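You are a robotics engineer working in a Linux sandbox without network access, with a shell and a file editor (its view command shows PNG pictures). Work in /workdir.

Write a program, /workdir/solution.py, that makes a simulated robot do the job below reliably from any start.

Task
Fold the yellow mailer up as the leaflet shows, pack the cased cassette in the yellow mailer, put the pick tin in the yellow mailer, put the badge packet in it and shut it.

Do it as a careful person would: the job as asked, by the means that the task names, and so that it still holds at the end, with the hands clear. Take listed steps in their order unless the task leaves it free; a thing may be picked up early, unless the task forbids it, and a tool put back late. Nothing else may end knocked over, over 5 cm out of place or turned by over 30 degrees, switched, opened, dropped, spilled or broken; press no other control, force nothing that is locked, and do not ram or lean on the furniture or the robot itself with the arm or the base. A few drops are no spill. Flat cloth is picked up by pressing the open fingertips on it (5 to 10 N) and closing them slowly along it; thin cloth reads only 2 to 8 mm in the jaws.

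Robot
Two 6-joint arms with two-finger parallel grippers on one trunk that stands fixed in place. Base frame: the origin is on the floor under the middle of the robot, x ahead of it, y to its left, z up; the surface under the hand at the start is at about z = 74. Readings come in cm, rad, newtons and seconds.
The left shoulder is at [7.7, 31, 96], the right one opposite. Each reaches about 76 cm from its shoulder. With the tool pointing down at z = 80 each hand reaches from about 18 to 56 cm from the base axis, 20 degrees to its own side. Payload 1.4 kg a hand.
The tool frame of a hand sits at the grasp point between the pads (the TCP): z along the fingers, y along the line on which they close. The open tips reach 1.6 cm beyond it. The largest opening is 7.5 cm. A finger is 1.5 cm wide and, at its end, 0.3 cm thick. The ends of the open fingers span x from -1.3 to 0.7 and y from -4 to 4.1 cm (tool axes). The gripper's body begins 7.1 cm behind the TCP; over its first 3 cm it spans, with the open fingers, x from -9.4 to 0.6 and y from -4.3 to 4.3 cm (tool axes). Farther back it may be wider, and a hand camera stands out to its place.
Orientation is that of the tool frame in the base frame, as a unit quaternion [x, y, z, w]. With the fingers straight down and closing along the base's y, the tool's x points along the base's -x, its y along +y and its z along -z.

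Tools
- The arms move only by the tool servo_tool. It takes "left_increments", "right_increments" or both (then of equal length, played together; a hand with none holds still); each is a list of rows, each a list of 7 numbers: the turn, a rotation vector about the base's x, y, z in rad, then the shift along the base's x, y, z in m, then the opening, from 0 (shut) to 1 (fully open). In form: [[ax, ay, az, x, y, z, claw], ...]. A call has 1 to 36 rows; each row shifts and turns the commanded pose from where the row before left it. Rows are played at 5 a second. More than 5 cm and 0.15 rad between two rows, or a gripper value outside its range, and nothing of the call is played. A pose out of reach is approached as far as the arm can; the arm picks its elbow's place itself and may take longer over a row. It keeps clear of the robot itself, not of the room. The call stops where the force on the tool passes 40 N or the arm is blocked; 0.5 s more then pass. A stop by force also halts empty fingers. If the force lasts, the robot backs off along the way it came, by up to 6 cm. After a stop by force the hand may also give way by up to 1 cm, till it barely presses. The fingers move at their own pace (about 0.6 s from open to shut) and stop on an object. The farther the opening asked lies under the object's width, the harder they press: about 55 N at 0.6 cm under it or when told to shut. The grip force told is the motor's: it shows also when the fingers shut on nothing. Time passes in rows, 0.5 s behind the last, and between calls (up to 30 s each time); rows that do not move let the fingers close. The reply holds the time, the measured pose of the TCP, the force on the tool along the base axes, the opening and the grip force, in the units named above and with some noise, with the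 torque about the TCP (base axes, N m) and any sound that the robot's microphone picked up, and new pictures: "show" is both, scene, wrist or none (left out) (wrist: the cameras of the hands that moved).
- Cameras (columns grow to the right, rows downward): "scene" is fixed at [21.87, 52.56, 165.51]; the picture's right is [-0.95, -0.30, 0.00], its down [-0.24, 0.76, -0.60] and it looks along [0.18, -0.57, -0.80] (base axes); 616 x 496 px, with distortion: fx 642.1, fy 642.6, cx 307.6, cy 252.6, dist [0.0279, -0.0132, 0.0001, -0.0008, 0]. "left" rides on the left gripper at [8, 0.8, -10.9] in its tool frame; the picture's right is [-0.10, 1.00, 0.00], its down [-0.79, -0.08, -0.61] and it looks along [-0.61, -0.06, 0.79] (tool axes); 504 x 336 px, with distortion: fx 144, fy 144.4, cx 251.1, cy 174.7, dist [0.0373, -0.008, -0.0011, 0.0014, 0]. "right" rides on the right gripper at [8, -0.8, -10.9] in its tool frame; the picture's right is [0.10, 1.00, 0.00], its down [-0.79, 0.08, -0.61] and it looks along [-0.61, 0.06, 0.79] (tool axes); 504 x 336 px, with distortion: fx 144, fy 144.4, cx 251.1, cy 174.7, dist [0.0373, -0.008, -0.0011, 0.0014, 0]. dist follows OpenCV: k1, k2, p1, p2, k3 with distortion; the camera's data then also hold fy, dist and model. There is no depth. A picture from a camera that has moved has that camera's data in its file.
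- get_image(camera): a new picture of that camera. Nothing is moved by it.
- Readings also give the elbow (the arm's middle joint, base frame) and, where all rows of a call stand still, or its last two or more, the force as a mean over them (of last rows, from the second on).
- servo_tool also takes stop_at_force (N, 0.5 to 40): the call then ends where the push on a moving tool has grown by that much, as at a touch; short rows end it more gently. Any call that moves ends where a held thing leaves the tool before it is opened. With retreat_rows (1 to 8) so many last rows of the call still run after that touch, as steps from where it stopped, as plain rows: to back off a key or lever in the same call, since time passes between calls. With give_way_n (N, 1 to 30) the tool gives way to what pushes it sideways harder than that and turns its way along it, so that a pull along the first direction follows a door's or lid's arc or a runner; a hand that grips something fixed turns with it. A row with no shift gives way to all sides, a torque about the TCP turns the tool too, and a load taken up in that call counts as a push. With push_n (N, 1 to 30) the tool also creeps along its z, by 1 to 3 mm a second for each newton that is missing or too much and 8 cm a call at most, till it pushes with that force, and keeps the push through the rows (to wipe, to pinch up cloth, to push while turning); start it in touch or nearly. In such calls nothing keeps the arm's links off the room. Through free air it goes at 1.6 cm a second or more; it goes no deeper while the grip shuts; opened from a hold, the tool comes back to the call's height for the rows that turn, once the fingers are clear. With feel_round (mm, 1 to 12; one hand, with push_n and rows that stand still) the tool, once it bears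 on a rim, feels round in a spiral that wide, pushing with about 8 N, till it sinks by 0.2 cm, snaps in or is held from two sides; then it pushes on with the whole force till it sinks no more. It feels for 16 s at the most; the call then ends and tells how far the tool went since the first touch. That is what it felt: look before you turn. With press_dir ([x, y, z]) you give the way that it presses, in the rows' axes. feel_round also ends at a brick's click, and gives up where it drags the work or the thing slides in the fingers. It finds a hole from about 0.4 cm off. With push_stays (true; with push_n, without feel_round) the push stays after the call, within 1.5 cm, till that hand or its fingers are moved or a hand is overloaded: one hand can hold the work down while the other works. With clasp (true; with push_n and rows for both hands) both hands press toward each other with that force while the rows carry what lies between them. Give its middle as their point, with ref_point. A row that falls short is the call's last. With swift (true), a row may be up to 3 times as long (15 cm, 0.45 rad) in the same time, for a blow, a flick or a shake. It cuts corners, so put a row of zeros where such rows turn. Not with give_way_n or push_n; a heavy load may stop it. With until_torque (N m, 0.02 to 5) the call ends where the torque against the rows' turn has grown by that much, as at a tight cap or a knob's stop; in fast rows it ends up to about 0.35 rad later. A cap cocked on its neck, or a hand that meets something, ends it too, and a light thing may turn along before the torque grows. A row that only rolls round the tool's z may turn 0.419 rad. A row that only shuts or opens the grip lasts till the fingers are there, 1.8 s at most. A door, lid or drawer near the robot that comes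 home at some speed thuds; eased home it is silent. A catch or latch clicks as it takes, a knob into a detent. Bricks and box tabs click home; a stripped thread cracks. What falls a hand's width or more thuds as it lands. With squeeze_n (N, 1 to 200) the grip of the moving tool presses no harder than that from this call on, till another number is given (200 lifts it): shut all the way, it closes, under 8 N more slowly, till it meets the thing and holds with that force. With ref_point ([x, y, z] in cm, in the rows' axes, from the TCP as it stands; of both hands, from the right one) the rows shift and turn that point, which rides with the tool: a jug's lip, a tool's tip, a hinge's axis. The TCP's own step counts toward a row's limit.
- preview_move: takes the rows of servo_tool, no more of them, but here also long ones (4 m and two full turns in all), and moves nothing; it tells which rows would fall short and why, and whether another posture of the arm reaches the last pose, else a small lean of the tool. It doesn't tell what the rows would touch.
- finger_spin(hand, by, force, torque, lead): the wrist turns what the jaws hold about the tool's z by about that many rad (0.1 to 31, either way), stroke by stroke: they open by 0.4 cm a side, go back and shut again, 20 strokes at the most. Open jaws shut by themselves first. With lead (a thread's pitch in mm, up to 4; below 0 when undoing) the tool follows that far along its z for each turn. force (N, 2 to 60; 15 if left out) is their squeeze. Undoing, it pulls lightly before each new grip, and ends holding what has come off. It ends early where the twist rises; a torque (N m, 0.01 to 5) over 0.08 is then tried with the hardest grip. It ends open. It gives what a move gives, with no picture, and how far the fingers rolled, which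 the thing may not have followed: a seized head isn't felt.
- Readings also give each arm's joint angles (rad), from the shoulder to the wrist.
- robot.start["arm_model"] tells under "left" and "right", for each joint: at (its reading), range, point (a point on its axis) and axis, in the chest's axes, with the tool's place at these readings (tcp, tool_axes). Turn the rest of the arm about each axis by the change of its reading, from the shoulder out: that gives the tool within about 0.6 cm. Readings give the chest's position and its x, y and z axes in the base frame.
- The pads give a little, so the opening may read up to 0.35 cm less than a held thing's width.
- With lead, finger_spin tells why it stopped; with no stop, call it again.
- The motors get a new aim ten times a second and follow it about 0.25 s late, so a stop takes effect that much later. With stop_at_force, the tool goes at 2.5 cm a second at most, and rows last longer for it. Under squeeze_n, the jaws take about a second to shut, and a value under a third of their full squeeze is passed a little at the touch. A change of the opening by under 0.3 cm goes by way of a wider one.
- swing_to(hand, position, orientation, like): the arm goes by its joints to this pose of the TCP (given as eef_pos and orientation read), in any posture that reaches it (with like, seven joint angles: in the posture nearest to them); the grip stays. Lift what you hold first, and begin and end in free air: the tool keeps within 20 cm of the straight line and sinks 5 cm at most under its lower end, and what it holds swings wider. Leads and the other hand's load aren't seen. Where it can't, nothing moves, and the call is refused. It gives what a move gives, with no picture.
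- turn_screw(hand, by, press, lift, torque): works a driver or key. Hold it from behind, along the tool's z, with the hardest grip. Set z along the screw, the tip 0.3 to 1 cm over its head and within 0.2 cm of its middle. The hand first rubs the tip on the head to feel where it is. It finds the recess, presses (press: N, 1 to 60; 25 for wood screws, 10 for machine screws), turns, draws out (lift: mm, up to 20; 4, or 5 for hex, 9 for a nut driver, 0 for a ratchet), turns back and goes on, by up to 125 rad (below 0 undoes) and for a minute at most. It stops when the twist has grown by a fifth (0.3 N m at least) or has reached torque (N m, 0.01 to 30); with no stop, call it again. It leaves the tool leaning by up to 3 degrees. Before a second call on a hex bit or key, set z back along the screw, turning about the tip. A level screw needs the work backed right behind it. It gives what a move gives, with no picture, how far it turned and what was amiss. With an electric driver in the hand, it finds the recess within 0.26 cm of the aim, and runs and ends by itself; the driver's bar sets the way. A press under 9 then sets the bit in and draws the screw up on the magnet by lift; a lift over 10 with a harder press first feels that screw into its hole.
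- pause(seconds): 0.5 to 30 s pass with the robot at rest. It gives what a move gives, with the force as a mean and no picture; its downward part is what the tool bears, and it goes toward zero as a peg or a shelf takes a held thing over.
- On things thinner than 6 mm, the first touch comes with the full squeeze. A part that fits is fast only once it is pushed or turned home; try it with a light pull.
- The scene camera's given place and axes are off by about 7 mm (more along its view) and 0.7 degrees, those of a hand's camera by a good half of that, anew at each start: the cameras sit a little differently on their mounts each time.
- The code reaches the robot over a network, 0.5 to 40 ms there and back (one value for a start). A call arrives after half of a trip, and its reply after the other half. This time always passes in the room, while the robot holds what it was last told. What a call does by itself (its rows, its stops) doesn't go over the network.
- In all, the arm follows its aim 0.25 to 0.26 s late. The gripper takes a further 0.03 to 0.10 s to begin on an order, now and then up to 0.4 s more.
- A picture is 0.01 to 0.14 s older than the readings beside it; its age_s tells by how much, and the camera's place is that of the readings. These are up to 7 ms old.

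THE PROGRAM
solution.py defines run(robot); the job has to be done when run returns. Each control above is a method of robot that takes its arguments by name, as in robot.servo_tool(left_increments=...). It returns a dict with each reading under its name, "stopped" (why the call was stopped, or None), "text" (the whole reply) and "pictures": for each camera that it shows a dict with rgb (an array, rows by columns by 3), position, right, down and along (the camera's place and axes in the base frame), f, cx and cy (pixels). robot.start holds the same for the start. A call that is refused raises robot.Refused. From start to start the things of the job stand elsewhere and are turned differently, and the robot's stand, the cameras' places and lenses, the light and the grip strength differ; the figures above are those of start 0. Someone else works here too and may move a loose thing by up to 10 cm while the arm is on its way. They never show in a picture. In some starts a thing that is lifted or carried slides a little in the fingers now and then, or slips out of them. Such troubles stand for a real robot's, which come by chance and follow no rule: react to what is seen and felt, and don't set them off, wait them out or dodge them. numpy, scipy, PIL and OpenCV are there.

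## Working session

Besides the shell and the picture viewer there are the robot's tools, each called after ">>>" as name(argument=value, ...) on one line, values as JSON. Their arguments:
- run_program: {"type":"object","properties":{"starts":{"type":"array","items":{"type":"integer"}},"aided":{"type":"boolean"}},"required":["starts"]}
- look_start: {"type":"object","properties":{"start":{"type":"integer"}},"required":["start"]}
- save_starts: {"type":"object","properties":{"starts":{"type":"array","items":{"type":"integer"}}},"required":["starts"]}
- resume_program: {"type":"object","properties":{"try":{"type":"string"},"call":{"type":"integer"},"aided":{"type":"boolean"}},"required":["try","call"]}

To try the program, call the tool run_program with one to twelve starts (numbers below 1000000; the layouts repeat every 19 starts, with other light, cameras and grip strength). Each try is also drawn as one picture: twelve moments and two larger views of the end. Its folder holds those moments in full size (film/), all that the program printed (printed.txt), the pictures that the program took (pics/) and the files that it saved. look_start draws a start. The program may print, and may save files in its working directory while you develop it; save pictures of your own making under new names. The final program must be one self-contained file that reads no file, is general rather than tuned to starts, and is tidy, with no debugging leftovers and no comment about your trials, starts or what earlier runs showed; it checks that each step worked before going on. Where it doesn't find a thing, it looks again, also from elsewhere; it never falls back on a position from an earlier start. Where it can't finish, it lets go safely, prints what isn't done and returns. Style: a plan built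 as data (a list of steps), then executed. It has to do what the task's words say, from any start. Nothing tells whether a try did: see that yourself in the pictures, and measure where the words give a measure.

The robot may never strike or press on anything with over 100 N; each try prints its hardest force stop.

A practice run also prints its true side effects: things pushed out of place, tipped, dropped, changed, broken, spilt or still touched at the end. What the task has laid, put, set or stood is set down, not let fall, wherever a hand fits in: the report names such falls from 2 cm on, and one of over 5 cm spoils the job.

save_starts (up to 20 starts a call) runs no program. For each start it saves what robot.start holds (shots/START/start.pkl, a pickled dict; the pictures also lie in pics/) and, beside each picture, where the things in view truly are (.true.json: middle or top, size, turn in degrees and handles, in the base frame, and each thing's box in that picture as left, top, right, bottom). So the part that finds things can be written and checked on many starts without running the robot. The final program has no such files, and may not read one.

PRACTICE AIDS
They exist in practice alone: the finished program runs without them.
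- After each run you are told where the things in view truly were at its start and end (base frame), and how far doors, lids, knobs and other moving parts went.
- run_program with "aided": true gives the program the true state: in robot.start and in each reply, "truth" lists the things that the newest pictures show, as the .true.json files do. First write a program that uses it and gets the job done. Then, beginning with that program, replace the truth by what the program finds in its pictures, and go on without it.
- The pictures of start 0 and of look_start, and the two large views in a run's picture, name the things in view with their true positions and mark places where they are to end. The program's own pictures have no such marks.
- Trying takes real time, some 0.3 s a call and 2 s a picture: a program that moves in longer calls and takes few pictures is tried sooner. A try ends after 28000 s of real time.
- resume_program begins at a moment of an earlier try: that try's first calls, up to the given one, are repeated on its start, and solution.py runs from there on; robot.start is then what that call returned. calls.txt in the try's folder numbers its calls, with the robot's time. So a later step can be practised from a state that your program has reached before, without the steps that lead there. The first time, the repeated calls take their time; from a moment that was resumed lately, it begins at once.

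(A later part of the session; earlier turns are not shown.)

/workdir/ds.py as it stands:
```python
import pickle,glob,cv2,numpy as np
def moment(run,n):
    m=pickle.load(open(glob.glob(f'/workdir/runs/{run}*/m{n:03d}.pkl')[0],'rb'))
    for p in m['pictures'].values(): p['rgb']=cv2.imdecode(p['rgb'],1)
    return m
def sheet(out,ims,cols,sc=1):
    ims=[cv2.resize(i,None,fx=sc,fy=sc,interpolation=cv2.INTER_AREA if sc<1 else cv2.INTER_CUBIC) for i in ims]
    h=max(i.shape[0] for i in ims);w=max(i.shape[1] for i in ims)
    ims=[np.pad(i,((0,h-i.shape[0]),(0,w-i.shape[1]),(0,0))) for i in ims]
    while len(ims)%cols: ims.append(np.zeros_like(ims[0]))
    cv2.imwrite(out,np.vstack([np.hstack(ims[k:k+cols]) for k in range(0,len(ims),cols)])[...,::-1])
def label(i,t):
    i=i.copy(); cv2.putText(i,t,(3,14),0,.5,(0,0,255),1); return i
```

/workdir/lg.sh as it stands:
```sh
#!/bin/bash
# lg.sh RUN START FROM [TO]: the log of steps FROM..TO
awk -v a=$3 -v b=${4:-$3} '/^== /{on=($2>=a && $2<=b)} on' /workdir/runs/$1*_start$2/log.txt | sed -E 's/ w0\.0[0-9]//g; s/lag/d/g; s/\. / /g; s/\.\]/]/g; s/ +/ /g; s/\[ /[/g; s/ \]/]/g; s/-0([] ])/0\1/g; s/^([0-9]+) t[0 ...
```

```bash
cd /workdir && for s in 44 49; do echo "--- $s"; ./lg.sh 075 $s 19 20 | head -36 | cut -c1-240; done; ls runs/075_start52/pics | head -30 | tail -12
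```

```text
--- 44
== 19 crease the tuck flap call 399 t 526
400 1638>1514 L[-8.9 2.4 3.9] d[-0.1 0.1 -0.4] F[-2 -2 3] w3.25
401 1638>1515 L[-8.9 2.4 3.8] d[0 0.1 -0.3] F[-1 -1 1] w0.86 g51
402 1665>1639 L[-10.7 3.4 3.9] d[-0.4 0.1 -0.1] F[3 3 -1] w0.86 g51 M[40.9 -1.1 74.2 -91 0] cassette[44.4 -1 77.8 92 90] tin[39.7 -4.1 75.1 179 0] packet[39.5 2.2 75.1 0 0]
 LOOK38 pics..150 ok 0.85/585 0.3s M[41.2 -1.3 73.9 -91] err[0.3 -0.2 0] 
406 1669 R[7.6 7.3 27.6] d[-0.5 -0.1 0] F[1 -2 -2] w4.97
407 1670 R[4.4 7.9 23.3] d[-0.5 0.1 -0.2] F[3 -9 -5] w4.97
408 1671 R[4.3 6.6 23.3] d[-0.3 0 -0.1] F[1 2 1] w0.19 | tuck=8
409 1673 R[4.1 4.7 19.7] d[-0.1 0.2 -0.2] F[1 -1 4] w0.19 | lid=-5 tuck=90 M[41.1 -0.7 74.2 -90 0] tin[40 -3.7 75.1 -180 0]
410 1674 R[4.2 4.5 22.1] d[-0.2 0.1 -0.1] F[2 -3 0] w0.19 | lid=2 tuck=48
411 1675 R[7 2 25.1] d[-0.2 -0.1 0] F[-2 2 0] w4.01 | tuck=44
412 1676 R[20.3 -3.2 21.9] d[-0.3 0.2 0.2] F[1 -2 -1] w4.01
413 1677>1610 L[-9.3 2.5 3.6] d[0 0.1 0.1] F[1 1 -1] w3.18 | lwt=85
414 1677>1611 L[-10.1 0.5 10.6] d[0 0.1 0.1] F[2 0 -4] w3.18
415 1612>976 L[-19.3 -7.7 17.2] d[0.1 0.1 0] F[1 1 0] w3.97
 LOOK39 pics..153 ok 0.82/1118 0.4s M[41.5 -1 73.7 -90.3] err[0.4 -0.4 -0.3] tuck=45(44)
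== 20 fold the lid's wings in call 418 t 554
419 1698 R[16.3 6.2 17.8] d[-0.2 0 0] F[-2 -2 0] w5.00 L[-16.3 6 17.8] d[0.1 0.2 0] F[1 -2 0] w4.97
 LOOK40 pics..156 ok 0.88/913 0.3s M[41.4 -1.2 73.9 -90.2] err[0.3 -0.6 -0.2] 
423 1700 R[13.1 7 14.2] d[-0.4 0.2 0.2] F[1 -3 0] w5.00 L[-12.8 7 14.6] d[0.1 0.2 -0.2] F[0 -8 -1] w4.97
424 1701 R[12.9 6.6 14.4] d[-0.3 -0.1 0] F[0 -1 1] w0.23 L[-12.6 6.3 14.5] d[0 0.2 0] F[0 -1 1] w0.21 | rlw=9 llw=6
425 1705 R[8.5 3.1 14.7] d[-0.4 -0.4 0] F[7 -2 -2] w0.23 L[-7.6 2.3 15.1] d[-0.3 0.4 -0.3] F[-5 -5 2] w0.22 | rlw=96 llw=85 M[41.3 -1.6 74.2 -86 0] tin[40.2 -4.8 75.1 -176 0] packet[39.5 1.4 75.2 4 0]
 LOOK41 pics..159 ok 0.78/856 0.5s M[41.5 -1.9 74 -86.6] err[0.2 -0.3 -0.6] rlw=95(96) llw=86(85)
429 1709 R[8.6 0 12.1] d[-0.5 -0.5 -0.2] F[1 3 1] w0.23 L[-7.5 -0.8 12] d[-0.5 0.3 -0.1] F[-2 -3 3] w0.22 | lid=29 M[41.5 -2.9 74.3 -83 1] cassette[44.9 -2.2 77.9 100 90] tin[40.5 -6 75.3 -173 1] packet[39.5 0.1 75.2 7 1]
430 1710 R[8.7 -0.1 12.1] d[-0.7 -0.3 -0.1] F[1 2 1] w0.26 L[-7.5 -0.8 12] d[-0.5 0.3 -0.1] F[0 -1 2] w0.29
431 1711 R[8.5 -0.6 11.2] d[-0.4 -0.9 -1.9] F[3 0 8] w0.26 L[-7.2 -1 11.5] d[-0.9 -0.6 -2.1] F[3 1 3] w0.34 | lid=32 llw=89
432 1712>263
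433 1714 R[8.3 -1.4 9.6] d[-0.1 -0.1 -0.3] F[0 0 -1] w2.47 L[-8.2 -1.7 9.5] d[0 0.1 -0.3] F[-1 0 1] w2.53 | rlw=58 llw=52
434 1715 R[8.4 -4.8 10] d[-0.2 -0.1 0.2] F[-1 2 -3] w2.47 L[-8.2 -4.9 10.1] d[0 0 0.2] F[3 2 -5] w2.53
435 1716 R[13.4 -5.1 11.4] d[-0.2 0 0.5] F[0 -1 -3] w2.47 L[-13.4 -5.3 11.7] d[0.2 0.2 0.1] F[4 2 -2] w2.53
436 1718>976 R[21.8 -8.9 16.8] d[-0.2 0 0.2] F[-1 -1 -1] w3.98 L[-20.4 -6.7 16.9] d[0.1 0.2 0] F[-1 -1 0] w4.02
 LOOK42 pics..162 ok 0.77/1083 0.5s M[41.7 -3 73.7 -84.3] err[0.4 -0.4 -0.3] lid=14(32) tuck=45(43) rlw=94(58) llw=86(52)
# Not yet done: fold the lid's wings in.
440 1698 R[16.4 3.8 17.3] d[-0.2 -0.1 0.2] F[0 1 0] w4.92 L[-16.2 3.3 17.5] d[0 0.4 0] F[1 -1 0] w4.99 | tuck=41
 LOOK43 pics..165 ok 0.85/852 0.3s M[41.5 -3.1 73.9 -84.3] err[0.2 -0.5 -0.3] lid=16(32) rlw=94(58) llw=87(52)
444 1700 R[13.1 5.5 14.3] d[-0.4 0.1 0.1] F[0 -4 1] w4.92 L[-12.9 5.3 14.4] d[0.2 0.3 0] F[-1 -4 0] w4.99 | lid=16
--- 49
== 19 crease the tuck flap call 459 t 587
460 1638>1514 L[-9 2.5 3.7] d[0 0 -0.2] F[-1 -1 2] w3.20
461 1638>1515 L[-8.9 2.5 3.7] d[0 0 -0.2] F[-1 -1 0] w0.89 g50 | liw=93
462 1665>1639 L[-10.6 3.6 3.7] d[-0.2 0.3 0.2] F[0 -1 0] w0.89 g51 M[40.6 -0.7 74.2 -90 0] cassette[45.1 -0.9 77.8 94 90] tin[40.4 -3.9 75.1 -179 0] packet[40.3 3.1 75.1 1 0]
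 LOOK42 pics..181 ok 0.85/542 0.3s M[41.1 -1.2 73.9 -90.5] err[0.5 -0.5 -0.5] 
466 1669 R[7.3 7.8 27.6] d[-0.1 0.1 -0.1] F[2 -3 -3] w5.05
467 1670 R[4.1 8.4 23.4] d[-0.1 0.1 -0.3] F[4 -11 -5] w5.05
468 1671 R[3.9 7.2 23.4] d[0 0.2 -0.3] F[1 -3 0] w0.23 | tuck=5
469 1673 R[3.9 5.6 19.8] d[0 0 -0.3] F[0 -1 4] w0.21 | bw=84 lid=-8 tuck=90
470 1674 R[3.9 5.3 22.4] d[0.1 0 -0.3] F[-1 0 0] w0.19 | lid=0 tuck=48
471 1675 R[6.8 3 25.1] d[0 -0.4 0] F[-2 3 1] w3.99 | tuck=44
472 1676 R[20 -2.9 22.2] d[0 0 -0.2] F[0 -1 -1] w3.99
473 1677>1610 L[-9.2 2.8 3.5] d[0 0.1 0.2] F[-1 -1 0] w3.16
474 1677>1611 L[-9.8 1 10.7] d[-0.2 -0.1 0] F[1 1 -3] w3.16
475 1612>976 L[-19.2 -7.4 17.1] d[0.1 0.1 0.1] F[0 -1 -1] w3.96
 LOOK43 pics..184 ok 0.81/962 0.4s M[41.4 -1 73.7 -89.6] err[0.4 -0.6 0.4] tuck=45(44)
== 20 fold the lid's wings in call 478 t 615
479 1698 R[16.2 6.6 18] d[-0.1 0 -0.1] F[-1 -1 -1] w4.97 L[-15.9 6.8 17.7] d[-0.3 -0.1 0.1] F[0 -3 -1] w4.98
 LOOK44 pics..187 ok 0.84/805 0.3s M[41.3 -1.1 73.9 -89.4] err[0.3 -0.7 0.6] 
483 1700 R[12.7 7.5 14.6] d[-0.1 0 -0.2] F[0 -2 1] w4.97 L[-12.9 7.4 14.4] d[0.2 0 0] F[0 -5 0] w4.98
484 1701 R[12.6 6.9 14.7] d[0 -0.1 -0.2] F[0 -2 0] w0.18 L[-12.7 6.8 14.5] d[0.1 0 0] F[-1 -1 1] w0.20 | rlw=8 llw=10 M[41.1 -0.3 74.2 -90 0]
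485 1705 R[8.1 3.2 15.1] d[-0.1 -0.2 -0.2] F[5 -2 -2] w0.18 L[-7.9 2.9 15.1] d[-0.1 0 -0.3] F[-6 -5 -1] w0.20 | rlw=91 llw=91
 LOOK45 pics..190 ok 0.76/796 0.6s M[41.5 -1 74 -89.8] err[0.3 -0.7 0.2] rlw=90(91) llw=91(91)
489 1709 R[8.1 -0.1 12.2] d[0 -0.3 -0.3] F[0 0 3] w0.18 L[-8 -0.3 11.9] d[0 -0.1 0.1] F[2 -1 3] w0.21 | lid=28 cassette[45.8 -0.6 77.8 94 90] tin[41.2 -3.6 75.1 -179 0] packet[41 3.3 75.1 1 0]
490 1710 R[8.1 -0.1 12.3] d[0 -0.3 -0.3] F[0 0 2] w0.28 L[-7.9 -0.4 11.9] d[-0.1 0 0] F[-1 -1 -1] w0.27
491 1711 R[7.8 -0.4 11.6] d[0.3 -1.1 -2.2] F[2 -1 7] w0.29 L[-7.6 -0.6 11.3] d[-0.5 -0.9 -1.9] F[0 -1 4] w0.27 | lid=32 llw=94
492 1712>263 | rlw=94
493 1714 R[7.9 -1.1 10.4] d[0.3 -0.4 -1.1] F[0 -1 2] w2.49 L[-7.9 -1.3 9.9] d[-0.3 -0.3 -0.6] F[0 0 2] w2.48 | rlw=55 llw=55 M[41.6 -0.5 74.1 -90 0]
494 1715 R[8.1 -4.6 10.4] d[0.1 -0.2 0] F[3 -1 1] w2.49 L[-8 -4.7 10.3] d[-0.1 -0.2 0] F[1 3 -1] w2.48
495 1716 R[13.2 -5 11.8] d[-0.1 -0.1 0.1] F[-4 3 -3] w2.49 L[-13.2 -5.1 11.7] d[0.1 0.1 0.3] F[4 2 -2] w2.48
496 1718>976 R[23.1 -7.6 17] d[-0.2 -0.1 0.1] F[1 -3 -1] w4.01 L[-18.9 -7.8 16.6] d[-0.1 0.1 0.2] F[1 3 1] w3.98 | tuck=40
 LOOK46 pics..193 ok 0.76/1056 0.6s M[42 -1.1 73.7 -90.8] err[0.4 -0.6 -0.8] lid=15(32) tuck=42(40) rlw=90(55) llw=90(55)
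# Not yet done: fold the lid's wings in.
500 1698 R[16.1 3.7 17.3] d[0.1 0.1 0.2] F[0 -1 0] w4.97 L[-16.1 3.9 17.5] d[-0.1 -0.1 -0.1] F[0 -2 -1] w4.97
 LOOK47 pics..196 ok 0.84/614 0.3s M[41.9 -1.1 73.9 -90.6] err[0.3 -0.6 -0.6] lid=15(32) rlw=90(55) llw=90(55)
504 1700 R[12.9 5.5 14.3] d[-0.3 0.1 0] F[1 -2 0] w4.97 L[-12.8 5.4 14.3] d[0.2 0.1 0] F[-1 -5 0] w4.97 | lid=16
009_scene.json
009_scene.png
010_right.json
010_right.png
011_left.json
011_left.png
013_scene.json
013_scene.png
014_right.json
014_right.png
015_left.json
015_left.png
```

```bash
cd /workdir && sed -n '60,180p' dev/a_kin.py; cat dev/c_model.py; sed -n '1,75p' dev/d_sight.py
```

```text
def blend(a, b, share):
    twist = spin_vector(b[:3, :3] @ a[:3, :3].T)
    return frame(a[:3, 3] + share * (b[:3, 3] - a[:3, 3]), spin(share * twist) @ a[:3, :3])


def gap(a, b):
    """Shift and rotation vector that lead from pose a to pose b."""
    return np.r_[b[:3, 3] - a[:3, 3], spin_vector(b[:3, :3] @ a[:3, :3].T)]


def lever(arm):
    """Maps a small shift and turn at one point to the shift and turn at another, this far from it."""
    matrix = np.eye(6)
    matrix[:3, 3:] = [[0, arm[2], -arm[1]], [-arm[2], 0, arm[0]], [arm[1], -arm[0], 0]]
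    return matrix


def wrap(degrees, period=360):
    return (degrees + period / 2) % period - period / 2


def heading(degrees):
    return np.array([np.cos(np.radians(degrees)), np.sin(np.radians(degrees)), 0.0])


def bearing(pose):
    """The heading of a pose's x axis."""
    return np.degrees(np.arctan2(pose[1, 0], pose[0, 0]))


def level(pose):
    """The pose set down flat on the table."""
    return frame((*pose[:2, 3], TABLE), turn(Z, bearing(pose)))


def attitude(yaw, lean=0.0, toward=0.0):
    """Tool axes: fingers down, the hand's back toward yaw, then the fingers leant toward a heading."""
    return turn(heading(toward - 90), lean) @ turn(Z, yaw) @ np.diag([-1.0, 1.0, -1.0])


# ---------------------------------------------------------------- arm model

class Kinematics:
    """An arm's chain, with small unknown errors at every link and at the camera's mount."""

    JOINTS = [0, 1, 3, 4, 5, 6]
    WRIST = np.array([-4.4, 0.0, -16.7])
    SPREAD = np.r_[[0.6] * 3, np.radians([0.65] * 3),                       # the arm's foot
                   [0.14] * 18,                                             # link lengths
                   np.radians([0.45, 0.45, 0.45, 2.0, 2.0, 2.0]),           # joint zeros
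                   [0.3] * 3, np.radians([0.35] * 3)]                       # camera mount

    def __init__(self, model, chest):
        self.zero = np.array(model["at"])[self.JOINTS]
        self.limits = np.array(model["range"])[self.JOINTS]
        self.points = np.array(model["point"])[self.JOINTS] + chest
        self.axes = np.array([unit(model["axis"][j]) for j in self.JOINTS])
        tool = Rotation.from_matrix(np.array(model["tool_axes"]).T).as_matrix()
        self.tool = frame(model["tcp"] + chest, tool)
        self.error = np.zeros(len(self.SPREAD))
        self.sense = np.sign(self.axes[0, 2])

    def links(self, q):
        """Nominal joint points, joint axes, link rotations and the tool's pose."""
        pose, points, axes, rotations = np.eye(4), [], [], []
        for point, axis, angle in zip(self.points, self.axes, np.degrees(q - self.zero)):
            pose = pose @ about(point, axis, angle)
            points.append(carry(pose, point))
            axes.append(pose[:3, :3] @ axis)
            rotations.append(pose[:3, :3])
        return np.array(points), np.array(axes), rotations, pose @ self.tool

    def nominal(self, q):
        return self.links(q)[3]

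    def sensitivity(self, q):
        """The nominal tool pose, and how each error parameter shifts and turns it."""
        points, axes, rotations, tool = self.links(q)
        tcp = tool[:3, 3]
        slope = np.zeros((6, len(self.SPREAD)))
        slope[:, :6] = lever(tcp - points[0])
        slope[:3, 6:24] = np.hstack(rotations)
        slope[:, 24:30] = np.r_[np.cross(axes, tcp - points).T, axes.T]
        return tool, slope

    def actual(self, pose):
        """Where the tool truly is when it reads this pose."""
        offset = self.sensitivity(self.solve(pose)[0])[1] @ self.error
        return frame(pose[:3, 3] + offset[:3], spin(offset[3:]) @ pose[:3, :3])

    def solve(self, pose):
        """Joint angles for a nominal pose, and the room left to the nearest joint limit (rad)."""
        wrist = carry(pose, self.WRIST) - self.points[0]
        azimuth = np.arctan2(wrist[1], wrist[0])
        local = spin(-azimuth * Z) @ pose[:3, :3]
        pitch = np.arctan2(-local[2, 2], local[0, 2])
        sway = np.arcsin(np.clip(local[1, 2], -1, 1))
        bent = spin(pitch * Y) @ spin(sway * Z) @ spin(np.pi / 2 * Y)
        twist = bent.T @ local
        roll = np.arctan2(twist[1, 0], twist[0, 0])
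        out = np.hypot(*wrist[:2]) - 2.0 - 7.3 * np.cos(pitch)
        up = wrist[2] + self.points[0, 2] - self.points[1, 2] + 7.3 * np.sin(pitch)
        upper, fore, crook = 26.4, 25.22, 0.2402
        cosine = (out ** 2 + up ** 2 - upper ** 2 - fore ** 2) / (2 * upper * fore)
        bend = np.arccos(np.clip(cosine, -1, 1))
        shoulder = np.arctan2(out, up) - np.arctan2(fore * np.sin(bend), upper + fore * np.cos(bend))
        elbow = bend + crook
        q = np.array([self.sense * azimuth, shoulder, elbow, pitch - shoulder - elbow + np.pi / 2,
                      np.pi / 2 - self.sense * sway, self.sense * roll])
        room = min((q - self.limits[:, 0]).min(), (self.limits[:, 1] - q).min(), 2 * (0.96 - cosine))
        return q, room

    def command_for(self, pose):
        """The pose to command so that the tool truly gets to this one."""
        command = pose
        for _ in range(2):
            offset = self.sensitivity(self.solve(command)[0])[1] @ self.error
            command = frame(pose[:3, 3] - offset[:3], spin(-offset[3:]) @ pose[:3, :3])
        return command


# ---------------------------------------------------------------- the mailer
# Its frame has the origin under the middle of the base, x to the right and y toward the lid.
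# The base's own fold angle tells how far the weight of the lid has rocked the mailer back.

CARD = 0.3


def mirrored(half):
    return half + [(-x, y) for x, y in half[::-1]]


def cut_pattern():
    """Each panel's parent, the way it sticks out, its crease's distance that way, and its flat outline."""
    panels = {
        "base": (None, -Y, -5.9, mirrored([(9.32, -5.9), (9.32, 5.9)])),
        "front wall": ("base", -Y, 5.9, mirrored([(0.2, -12.1), (0.8, -12.4), (1.1, -13.15), (9, -13.15), (9, -5.9)])),
        "back wall": ("base", Y, 5.9, mirrored([(9, 5.9), (9, 13.2)])),
        "lid": ("back wall", Y, 13.2, mirrored([(8.3, 13.2), (8.3, 24.75)])),
        "tuck": ("lid", Y, 24.75, mirrored([(7.85, 24.75), (7.8, 29.5), (7.5, 30.5), (6.8, 31.2), (5.8, 31.55)])),
    }
    ear = [(9, 6.2), (14, 6.2), (14.35, 6.6), (14.35, 11.4), (11.9, 12.8), (9, 13)]
    inner = [(17.32, -5.6), (24.25, -5.35), (24.25, -4.1), (24.55, -4.1), (24.55, -2.1), (24.25, -2.1)]
    wing = [(8.18, 13.45), (9.5, 13.7), (10.7, 14.3), (12, 15.3), (13.3, 16.7), (14.6, 18.3), (14.6, 21.75),
            (8.18, 24.1)]
    for side, sign in SIDES.items():
        for name, parent, crease, outline in [
            ("front ear", "front wall", 9, [(x, -y) for x, y in ear[::-1]]),
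            ("back ear", "back wall", 9, ear),
            ("outer wall", "base", 9.32, [(9.32, -6), (16.63, -6), (16.63, 6), (9.32, 6)]),
            ("wall top", f"{side} outer wall", 16.63, [(16.63, -5.65), (17.32, -5.65), (17.32, 5.65), (16.63, 5.65)]),
            ("inner wall", f"{side} wall top", 17.32, inner + [(x, -y) for x, y in inner[::-1]]),
            ("lid wing", "lid", 8.18, wing),
        ]:
            panels[f"{side} {name}"] = (parent, sign * X, crease, [(sign * x, y) for x, y in outline[::sign]])
    return panels


PANELS = cut_pattern()


def placement(name, folds):
    """Takes a panel from its place in the flat blank to its place under these fold angles."""
    if name is None:
        return np.eye(4)
    parent, outward, crease, _ = PANELS[name]
    return placement(parent, folds) @ about(outward * crease + Z * CARD / 2, np.cross(outward, Z), folds.get(name, 0))


def spot(name, folds, x, y, z=0.0):
    """Where a point of a panel gets to; z is 0 on its outer face."""
    return carry(placement(name, folds), [x, y, z])


# ---------------------------------------------------------------- pictures

def beads(*rods):
    """Rows of (x, y, z, radius) strung along rods, each given by its two end balls."""
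    return np.vstack([np.linspace(a, b, 2 + int(np.linalg.norm(np.subtract(a, b)[:3]) / min(a[3], b[3])))
                      for a, b in rods])


def robot_balls(hands):
    """Balls that cover the robot, to tell which parts of a picture it hides."""
    balls = [beads(*[((x, -40, 83.2, 4.8), (x, 40, 83.2, 4.8)) for x in (12.7, 6, -1)])]
    for side, arm in hands.arm.items():
        joints, axes = arm.links(arm.solve(hands.read_pose(side))[0])[:2]
        balls.append(beads(*[([*a, 6.0], [*b, 5.5]) for a, b in zip(joints[:3], joints[1:4])]))
        rods = [((-4.4, 0, -11, 3.6), (-4.4, 0, -21, 4.0)), ((0, 0, -11, 1.2), (8, 0, -11, 1.2)),
                ((8, -0.8, -11, 2.2), (8, 0.8, -11, 2.2))]
        rods += [((x, -3.6, -8.3, 2.3), (x, 3.6, -8.3, 2.3)) for x in (-1, -4.4, -7.8)]
        for sign in (-1, 1):
            inner = sign * hands.width(side) / 2
            rods += [((0, inner + sign * 0.2, 1.1, 1.0), (x, inner + sign * 1.3, -6.2, 2.0)) for x in (-0.5, -3.5, -6.5)]
        hand = beads(*rods)
        balls.append(np.c_[carry(hands.pose(side), hand[:, :3]), hand[:, 3]])
        motor = joints[4] + 6.5 * np.sign(arm.axes[4, 0]) * axes[4]
        balls.append(beads(([*joints[3], 4.5], [*motor, 4.5]), ([*joints[4], 4.0], [*motor, 4.5])))
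    return np.vstack(balls)


class View:
    """A picture with its camera, and how the errors of arms and mounts displace that camera."""

    COARSE = 4

    def __init__(self, picture, slope, errors, balls):
        self.rgb = cv2.GaussianBlur(picture["rgb"].astype(np.float32), (0, 0), 0.6)
        self.given = frame(picture["position"], np.c_[picture["right"], picture["down"], picture["along"]])
        self.lens = np.array([[picture["f"], 0, picture["cx"]], [0, picture["fy"], picture["cy"]], [0, 0, 1]])
        self.dist = np.array(picture["dist"], float)
        self.slope = slope
        self.displace(slope @ errors)
        green, blue = self.rgb[..., 1], self.rgb[..., 2]
        yellow = (np.minimum(green, self.rgb[..., 0]) - blue) / (green + 12)
        self.layers = np.dstack([yellow, np.log(green + 12), self.clear_range(balls)])
        some = self.rgb[::6, ::6].reshape(-1, 3)
        grey = some[(some.min(1) > 0.62 * some.max(1)) & (some.min(1) > 50) & (some.max(1) < 245)]
        white = np.median(np.r_[grey / grey[:, 1:2], np.ones((20, 3))], 0)
        self.hsv = cv2.cvtColor((self.rgb / white / 255).astype(np.float32), cv2.COLOR_RGB2HSV)

    def displace(self, six):
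        self.pose = frame(self.given[:3, 3] + six[:3], spin(six[3:]) @ self.given[:3, :3])
        self.eye = self.pose[:3, 3]

    def rays(self, pixels):
        flat = cv2.undistortPoints(np.asarray(pixels, float).reshape(-1, 1, 2), self.lens, self.dist)[:, 0]
        rays = np.c_[flat, np.ones(len(flat))] @ self.pose[:3, :3].T
        return rays / np.linalg.norm(rays, axis=1, keepdims=True)

    def pixels(self, points):
        """Where points show in the picture; far outside it if they are not in front of the lens."""
        local = carry(invert(self.pose), points)
        depth = np.maximum(local[..., 2], 1e-3)
        x, y = local[..., 0] / depth, local[..., 1] / depth
        k1, k2, p1, p2, _ = self.dist
        r2 = x * x + y * y
        radial = 1 + k1 * r2 + k2 * r2 * r2
        flat = np.stack([x * radial + 2 * p1 * x * y + p2 * (r2 + 2 * x * x),
                         y * radial + 2 * p2 * x * y + p1 * (r2 + 2 * y * y)], -1)
        limit = 1.1 * np.sum((self.lens[:2, 2] / self.lens[0, 0]) ** 2)
        return np.where((r2 < limit)[..., None], flat * np.diag(self.lens)[:2] + self.lens[:2, 2], -1e4)

    def clear_range(self, balls):
        """For each pixel, how far the camera sees before the robot is in the way."""
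        height, width = self.rgb.shape[:2]
        grid = (np.mgrid[:height // self.COARSE, :width // self.COARSE] + 0.5) * self.COARSE - 0.5
```

```bash
cd /workdir && ls -d runs/06[0-4]* ; grep -n "^def " dev/x17_ok.py | tail -20; awk '/^def wings/,/^def lid|^def shut/' dev/x17_ok.py | head -80
```

```text
runs/060_start6
runs/061_start6
runs/062_start6
runs/063_start5
runs/063_start6
runs/064_start6
57:def front_ear(L,h):
68:def hold_back(L):
83:def chain(sg,o,t,i,s,off=0):
86:def curl(L,h):
103:def seat(L,h):
115:def swap(L):
119:def away(L,h):
121:def free(L):
124:def shift(L):
128:def centre(L):
135:def item(L,n):
139:def cassette(L):
148:def flat(L,n,c,yaw,x):
156:def crease(L):
169:def wing(L,h,a,phi,w,back=0,ah=None,d=4.5,u=7.0,lean=48):
176:def wings(L):
182:def leave_wing(L,h,phi):
185:def tuck(L):
197:def press(L):
212:def run(robot):
def wings(L):
    def both(pts,**k): L.go(**{h[0]:[wing(L,h,*p) for p in pts] for h in SIDES},**k)
    both([(0,0,5,5,18)]); both([(0,0,5,0,14)],step=1.5); both([(8,0,0)],rest=2); L.say('pinch','lr')
    both([(a,0,0) for a in (15,30,45,60,75,86,92)],step=1.5,show='both'); L.say('92','lr')
    both([(92,p,0) for p in (8,16)],step=0.7); L.say('16','lr')
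    both([(92,p,0) for p in (24,32)],step=0.7,show='both'); L.say('32','lr')
def leave_wing(L,h,phi):
    L.go(**{h[0]:[wing(L,h,90,phi,2.5),wing(L,h,90,phi,2.5,3.5)]},step=1.5)
    L.go(**{h[0]:(L.M@frame((SIDES[h]*10,0,1))@invert(L.M)@L.H.aim[h],2.5)}); L.say('left wing',h[0])
def tuck(L):
    go=L.go; S=L.say
    def T(phi,th,r,lean,w,off=0,x=0):
        F={'back wall':L.A['back wall'],'lid':phi,'tuck':th}
        R=attitude(90,lean,90); tip=np.array([0.05,0,1.6])
        return L.M@frame(spot('tuck',F,x,24.75+r,-off)-R@tip,R),w,tip
    leave_wing(L,'right',32)
    go(r=[L.P((20,-3,23),0,20,0,0),T(32,45,3,15,0,4,2)]); go(r=T(32,50,3,15,0,0.2,2),step=1); S('on','r')
    leave_wing(L,'left',32); go(l=L.P((-22,-4,18),0,20,0,4)); L.sync()
    for p in (36,40,45,50,56,62,70):
        go(r=T(p,52+(p-32)/4,3,15,0,0.2,2),step=0.8); S(str(p),'r')
    go(r=L.up('right',12),step=1,show='both'); S('free','r')
def press(L):
    go=L.go; S=L.say; x=0
    def A(y,z,x=3): return L.P((x,y,z),-90,54,-90,5.5,(0.05,0,1.6))
    go(l=[A(9,11,-15),A(11.2,6,-13),A(11.2,5)]); S('behind','l')
    go(l=A(7.5,5),step=0.7); S('stop','l'); L.sync()
    bias=np.zeros(3)
    def B(y,z,lean,w=7.5,tag='',f=1,**k):
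        R=turn(X,lean)@turn(Y,20)@attitude(180); tip=np.array([0.7,f*w/2,1.6]); p=np.array([x,y,z])
        go(r=(L.M@frame(p+bias-R@tip,R),w,tip),**k); bias[1:]=np.clip(bias+0.7*(p-L.at('right')),-2.5,2.5)[1:]; S(tag+str(bias[1:]),'r')
    B(-6,20,15,tag='over'); B(-6,15.8,15,step=1,tag='on')
    for y,z in ((-6.1,14),(-5.5,12.3),(-4.3,11.2),(-4.1,10.8)): B(y,z,18,step=0.6)
    B(-4.1,10.4,22,5.6,step=0.6); B(-4.2,9.4,27,5.3,step=0.6); B(-4.4,8.4,32,5.2,step=0.6,show='both')
    bias[1]=0; B(-0.3,10.5,20,6,f=-1,step=0.6);  B(-0.4,10.0,5,7.5,f=-1,step=0.6); B(-0.6,8.5,0,f=-1,step=0.6); B(-0.6,6.8,0,f=-1,step=0.6,tag='shut')
    go(r=L.up('right',10),step=1,show='both'); S('free','r'); L.mark('press'); go(l=[A(11.2,5),A(11.2,7,-14)]); L.robot.pause(seconds=20); go(r=L.P((20,-3.5,18),0,0,0,7),show='both'); S('end')
@guarded
def run(robot):
    steps(robot,[('ears',back_ears),('walls',walls),('tilt',tilt),('shift',shift),('front',front),('rfe',front_ear,'right'),('lfe',front_ear,'left'),('back',hold_back),('lcurl',curl,'left'),('lseat',seat,'left'),('swap',swap),('rcurl',curl,'right'),('laway',away,'left'),('rseat',seat,'right'),('raway',away,'right'),('centre',centre),('cassette',cassette),('tin',flat,'pick tin',(27.3,22.3),62,3.2),('packet',flat,'badge packet',(37.1,27.4),-1,-3.2),('crease',crease),('wings',wings),('tuck',tuck),('press',press)])
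```

View /workdir/runs/075_start49/film.png

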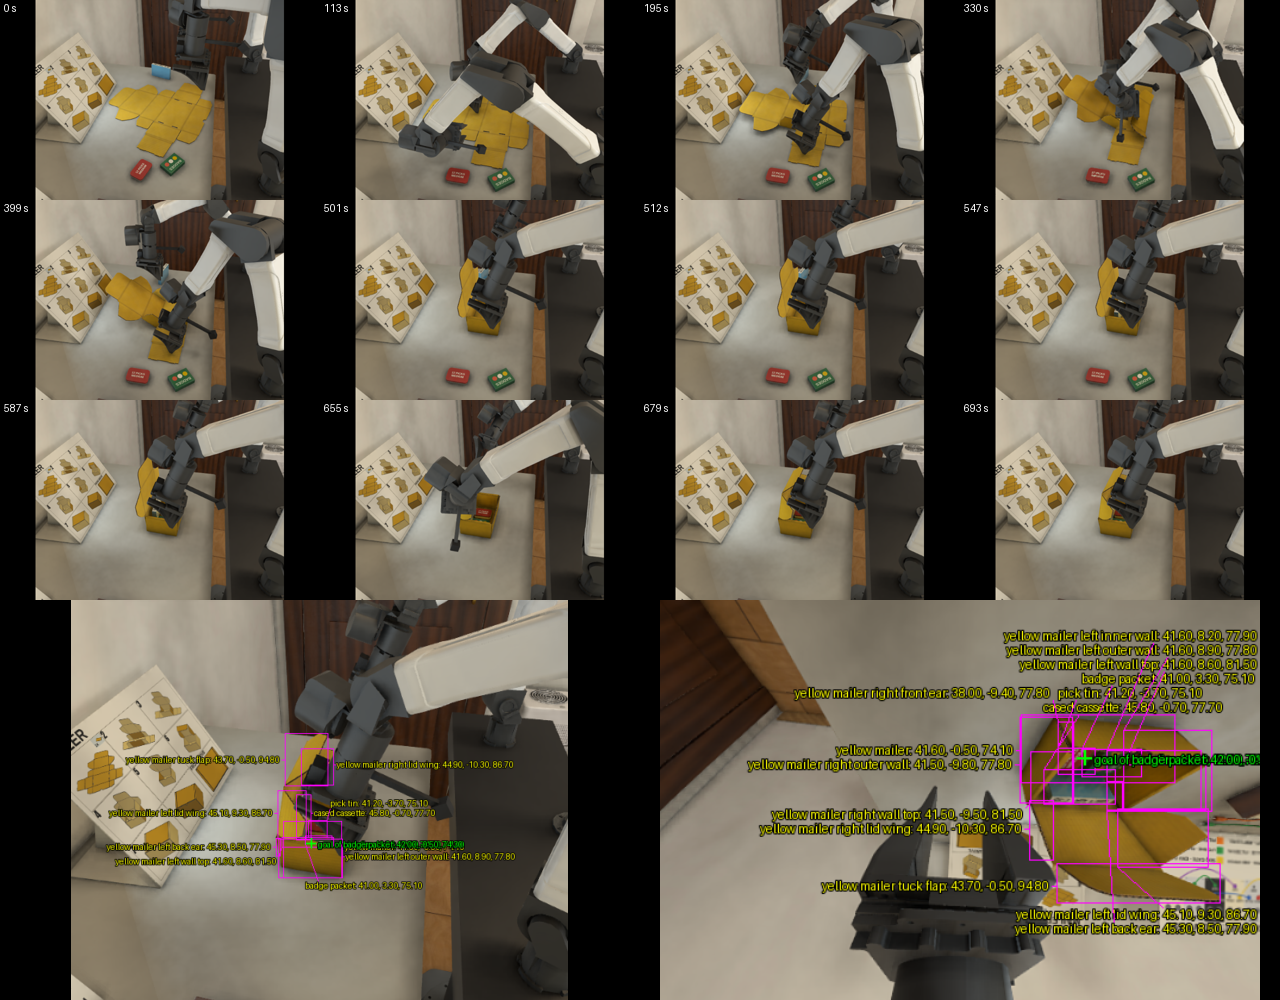

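```bash
cd /workdir && ls runs/075_start49/pics | grep png | sed -n '186,198p' | tr '\n' ' '; cat rl.py | head -40; for r in 060 061 062; do echo == $r; cut -c1-210 runs/${r}_start6/printed.txt | head -24; done
```

```text
503_right.png 504_left.png 506_scene.png 507_right.png 508_left.png 512_scene.png 513_right.png 514_left.png 523_scene.png 524_right.png 525_left.png 527_scene.png 528_right.png # replay a look of a run offline: rl.py RUN START LOOK...
import sys,pickle,glob,json
for f in sorted(glob.glob('/workdir/dev/[a-i]_*.py')): exec(open(f).read())
from ds import sheet,label
np.set_printoptions(precision=1,suppress=True,linewidth=200)
src=open('/workdir/dev/x_dev.py').read(); exec(src[src.index('def short'):src.index('class Spy')])
def picture(d,n,cam):
    p=json.load(open(f'{d}/pics/{n:03d}_{cam}.json')); p={k:np.array(v) if isinstance(v,list) else v for k,v in p.items()}
    p['rgb']=cv2.imread(f'{d}/pics/{n:03d}_{cam}.png')[...,::-1]; return p
def draw(m,v,mask=False):
    im=np.clip(v.rgb,0,255).astype(np.uint8).copy()
    if mask: im[v.layers[...,2]<400]=(im[v.layers[...,2]<400]*0.7+np.array([60,0,60])).astype(np.uint8)
    o,p,a,free=m.outline.edges(m.panel_poses(),v.eye); sh=edge_profiles(v,p,a,free,0.3)[3]
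    for q,f in zip(v.pixels(p)[sh],free[sh]): cv2.circle(im,(int(q[0]*8),int(q[1]*8)),8,(0,0,255) if f else (255,0,0),-1,cv2.LINE_AA,3)
    return im
def replay(run,start,k):
    d=glob.glob(f'/workdir/runs/{run}*_start{start}')[0]; L=unplain(pickle.load(open(d+'/looks.pkl','rb'))[k])
    st=unplain(next(iter(pickle.load(open(d+'/states.pkl','rb')).values())))
    class R: start={**L['reading'],**st['start']}
    H=Hands(R); m=Mailer(H); vars(m).update(L['mailer']); m.locked.add('base')
    for h in SIDES: H.arm[h].error=m.errors[m.columns(h)]
    off=len(glob.glob(d+'/pics/*_*.png'))
    calls=open(d+'/calls.txt').read().splitlines(); total=sum('get_image' in c for c in calls[st['call']:])
    files=sorted(int(f.split('/')[-1].split('_')[0]) for f in glob.glob(d+'/pics/*.png'))
    V=[m.view(c,picture(d,files[n-1-total],c)) for c,n in L['pics'].items()]
    A={k[14:].replace(' flap',''):t['now'] for k,t in L['truth'].items() if 'now' in t and k.startswith('yellow')}
    return m,V,L,A
if __name__=='__main__':
    ims=[]
    for k in map(int,sys.argv[3:]):
        m,V,L,A=replay(sys.argv[1],sys.argv[2],k); ok=m.track(V,L['doubt'],L['ranges']); f,c=m.support(V); t=L['truth'].get('yellow mailer')
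        print(k,ok,f'{f/c:.2f}',m.pose[:3,3],round(bearing(m.pose)),t and (t['centre'],t['yaw'],t['tilt']),' '.join(f'{short(n)}={v:.0f}({A.get(n,0):.0f})' for n,v in m.folds.items() if n in L['ranges'] or abs(v-A.get(n,v))>5 or (n=='base' and v>2)))
        ims+=[label(draw(m,v),str(k)) for v in V]
    sheet('/workdir/v.png',ims,3)
== 060
# press
FAIL Trouble('the left hand cannot reach [55. -6. 79.] (array([ 0.49,  1.37,  0.48,  0.86,  0.84, -0.88]), np.float64(-0.023983973588756147))') [('run', 606), ('steps', 392), ('press', 593)]
== 061
# press
behind[211] l(2.8,10.9,5.4 F-3,-6,2 w5.5)
stop[212] l(2.8,8.2,5.7 F2,7,1 w5.5) M0.2,-2.4,4,t0
over[213] r(0.5,-6.3,19.5 F-3,3,2 w7.5)
on[214] r(0.4,-6.0,16.2 F-1,-1,3 w7.5) tf60
[215] r(0.4,-6.0,14.3 F-0,-1,2 w7.5) tf74
[216] r(0.5,-5.8,12.3 F-0,-2,3 w7.5) tf86 l48
[217] r(0.5,-5.0,10.6 F1,-4,1 w7.5) tf99 l50
[218] r(0.5,-4.6,10.2 F3,-8,-1 w7.5) tf105
[219] r(0.5,-4.1,10.2 F4,-7,0 w7.5) tf109
[220] r(0.3,-3.9,10.4 F4,-10,5 w7.5)
[221] r(-0.1,-5.8,10.5 F-0,3,4 w7.5) tf94 l57 M-0.0,-0.3,-1,t0
[222] r(-0.1,-7.3,8.5 F-1,3,2 w7.5) tf66 l77 M-0.0,-0.5,-1,t0
shut[223] r(-0.2,-7.5,7.4 F2,3,9 w7.5) l86 tf49 M-0.0,-0.5,-1,t0
free[224] r(0.8,-9.9,15.2 F-0,1,-2 w7.5) tf51 l63 M0.6,-1.9,0,t0
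end[227] M0.6,-1.9,0,t0
== 062
# press
behind[211] l(2.8,10.9,5.4 F-1,0,1 w5.5)
stop[212] l(2.8,8.0,5.5 F1,5,1 w5.5) M0.3,-2.6,3,t0
over[0.16 0.35][213] r(0.6,-6.2,19.5 F1,-1,-2 w7.5)
on[0.23 0.04][214] r(0.5,-6.1,16.2 F1,-0,2 w7.5) tf60
[0.25 0.02][215] r(0.5,-6.1,14.0 F0,0,3 w7.5) tf75
[ 0.55 -0.07][216] r(0.6,-5.9,12.4 F3,-2,4 w7.5) tf84 l48
[0.88 0.06][217] r(0.6,-4.8,11.0 F4,-7,-0 w7.5) tf100
[1.04 0.12][218] r(0.6,-4.3,10.7 F1,-4,2 w7.5) tf106
[0.45 0.03][219] r(0.4,-3.3,10.5 F-1,1,2 w5.6) tf117
[-0.17 -0.25][220] r(0.3,-3.3,9.8 F-1,1,0 w5.3) tf120 l53
[-0.59 -0.54][221] r(0.2,-3.8,8.8 F0,0,1 w5.0) l60 M-0.0,-0.2,0,t0
[-0.44 -1.07][222] r(0.1,0.3,11.3 F1,-3,3 w6.0) tf104 l64 M-0.1,-0.3,0,t0
[-1.24 -1.44][223] r(-0.4,0.7,10.5 F1,-2,2 w7.5) tf96 l66 M-0.1,-0.3,0,t0
[-1.75 -1.59][224] r(-0.3,0.1,8.7 F3,-4,3 w7.5) tf91 l84 M-0.1,-0.3,0,t0
shut[-2.07 -1.96][225] r(-0.5,-0.1,7.3 F0,2,8 w7.5) l97 tf82 M-0.1,-0.3,0,t0
free[226] r(0.7,-2.5,14.8 F1,0,-2 w7.5) M0.3,-1.2,1,t0
end[229] M0.3,-1.2,1,t0
```

```bash
cd /workdir && for r in 054 055 056 057 058 059; do for d in runs/${r}_*; do echo == $d; grep -n -A14 -E "^# (wings|tuck)" $d/printed.txt | cut -c1-170 | head -24; done; done 2>/dev/null | head -110; python3 rl.py 075 49 45 46
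```

```text
== runs/054_start6
23:# wings
24-pinch[190] r(13.4,6.7,14.5 F0,1,-0 w0.2) l(-12.8,6.6,14.5 F-0,2,1 w0.2) llw-1
25-92[191] r(8.2,2.1,14.8 F3,-1,-0 w0.2) l(-7.9,2.0,14.7 F-1,-3,-1 w0.2) llw88 rlw94 M0.3,0.3,2,t0
26-16[192] r(8.3,0.3,13.4 F0,-0,2 w0.2) l(-7.8,0.3,13.3 F2,4,1 w0.2) l14 M0.3,0.5,2,t0
27-32[193] r(8.3,-1.1,11.5 F-1,-2,4 w0.2) l(-7.9,-1.2,11.4 F0,1,2 w0.2) rlw95 l30 M0.3,0.5,2,t1
28:# tuck
29-FAIL Trouble("right hand out of reach, approached as far as the arm can: row 3 (row 3: the arm would meet the robot's body; short by 0.3 cm and 0.0 rad)") [('run', 595
== runs/055_start6
7:# wings
8-FAIL Trouble('the left hand cannot reach [51. 15. 94.] (array([ 0.12,  1.09,  0.42,  1.74,  0.74, -1.47]), np.float64(-0.20413443310275015))') [('run', 597), ('steps', 
== runs/056_start6
1:# wings
2-pinch[192] r(13.2,6.5,14.3 F-0,-2,-0 w0.2) l(-12.9,6.4,14.4 F-1,-1,-0 w0.2) llw8 rlw9 l1
3-92[193] r(8.2,2.7,14.8 F4,-4,-1 w0.2) l(-8.0,2.5,14.8 F-2,-1,-0 w0.2) llw88 rlw93 l-0 M0.5,0.3,2,t0
4-16[194] r(8.2,0.8,13.4 F-3,6,0 w0.2) l(-7.8,0.7,13.5 F0,1,3 w0.2) rlw94 l15 M0.6,0.4,2,t0
5-32[195] r(8.2,-0.7,11.7 F-0,-0,3 w0.2) l(-8.1,-0.7,11.6 F2,2,4 w0.2) M0.4,0.4,2,t1
6:# tuck
7-left wing[197] r(18.6,-4.2,13.5 F1,3,-5 w2.5) l31 rlw85 M-0.1,0.1,1,t1
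8-on[199] r(4.2,-2.6,19.3 F5,-6,-2 w7.0) tf48 M-0.2,0.0,1,t0
9-left wing[201] l(-18.4,-4.3,13.2 F2,1,-1 w2.5) tf52 llw84 M-0.2,-0.1,0,t0
10-70[203] r(4.1,-3.7,15.6 F3,-4,-1 w7.3) tf59 rlw51 l14 llw51 M-0.4,-1.9,0,t0
11-112[204] r(3.9,-2.1,14.2 F-3,3,7 w5.5) tf65 M-0.6,-3.3,0,t1
12-LAG right 4.1
13-66[205] r(3.6,-1.6,12.5 F1,1,10 w5.5) l20 tf84 llw48 M-1.0,-3.3,-2,t0
14-# press
15-over[207] r(3.6,-4.1,15.3 F5,-3,-4 w5.3) l4 tf64 llw44 M-0.3,-9.0,0,t3
16-pressed[208] r(2.9,-2.6,6.5 F4,-0,4 w5.2) l22 rlw48 tf108 M-1.8,-17.6,0,t60
17-free[209] r(3.4,-4.2,15.0 F2,-3,-4 w5.2) l3 tf64 M-0.5,-9.3,1,t3
18-end[211] tf52 l8 M10.0,-2.3,-66,t18
== runs/057_start6
1:# tuck
2-left wing[197] r(18.6,-4.2,13.5 F2,3,-5 w2.5) l31 rlw85 M-0.1,0.1,1,t1
3-on[199] r(2.6,-1.4,19.1 F-4,5,3 w0.0) tf48 M-0.2,0.0,1,t0
4-left wing[201] l(-18.4,-4.3,13.3 F4,2,-2 w2.5) tf50 llw86 M-0.2,0.0,1,t0
5-36[203] r(2.6,-1.8,18.2 F-2,4,2 w0.0) tf66
6-40[204] r(2.5,-2.4,17.6 F-4,6,3 w0.0) tf73 l29 llw84
7-45[205] r(2.4,-3.1,16.8 F-1,3,3 w0.0) tf78 llw86 M0.0,0.1,-1,t0
8-50[206] r(2.4,-4.1,15.7 F-3,6,3 w0.0) l36 rlw87 M0.0,0.1,-1,t0
9-56[207] r(2.5,-5.1,14.5 F-1,3,6 w0.0) l43 llw88 M0.0,0.1,-1,t0
10-62[208] r(2.6,-5.9,13.1 F-6,5,3 w0.0) l50 M0.0,0.1,-1,t0
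11-70[209] r(2.6,-6.6,11.5 F-0,-0,2 w0.0) l58 M0.0,0.1,-1,t0
12-free[210] r(2.5,-6.8,22.5 F1,-1,-2 w0.0) tf45 l43
== runs/058_start6
== runs/059_start6
45 True 0.76 [41.5 -1.  74. ] -90 ([41.2, -0.3, 74.2], -90.0, 0) rlw=90(91) llw=91(91)
46 True 0.76 [42.  -1.1 73.7] -91 ([41.6, -0.5, 74.1], -90.0, 0) lid=15(32) tuck=42(40) rlw=90(55) llw=90(55)
```

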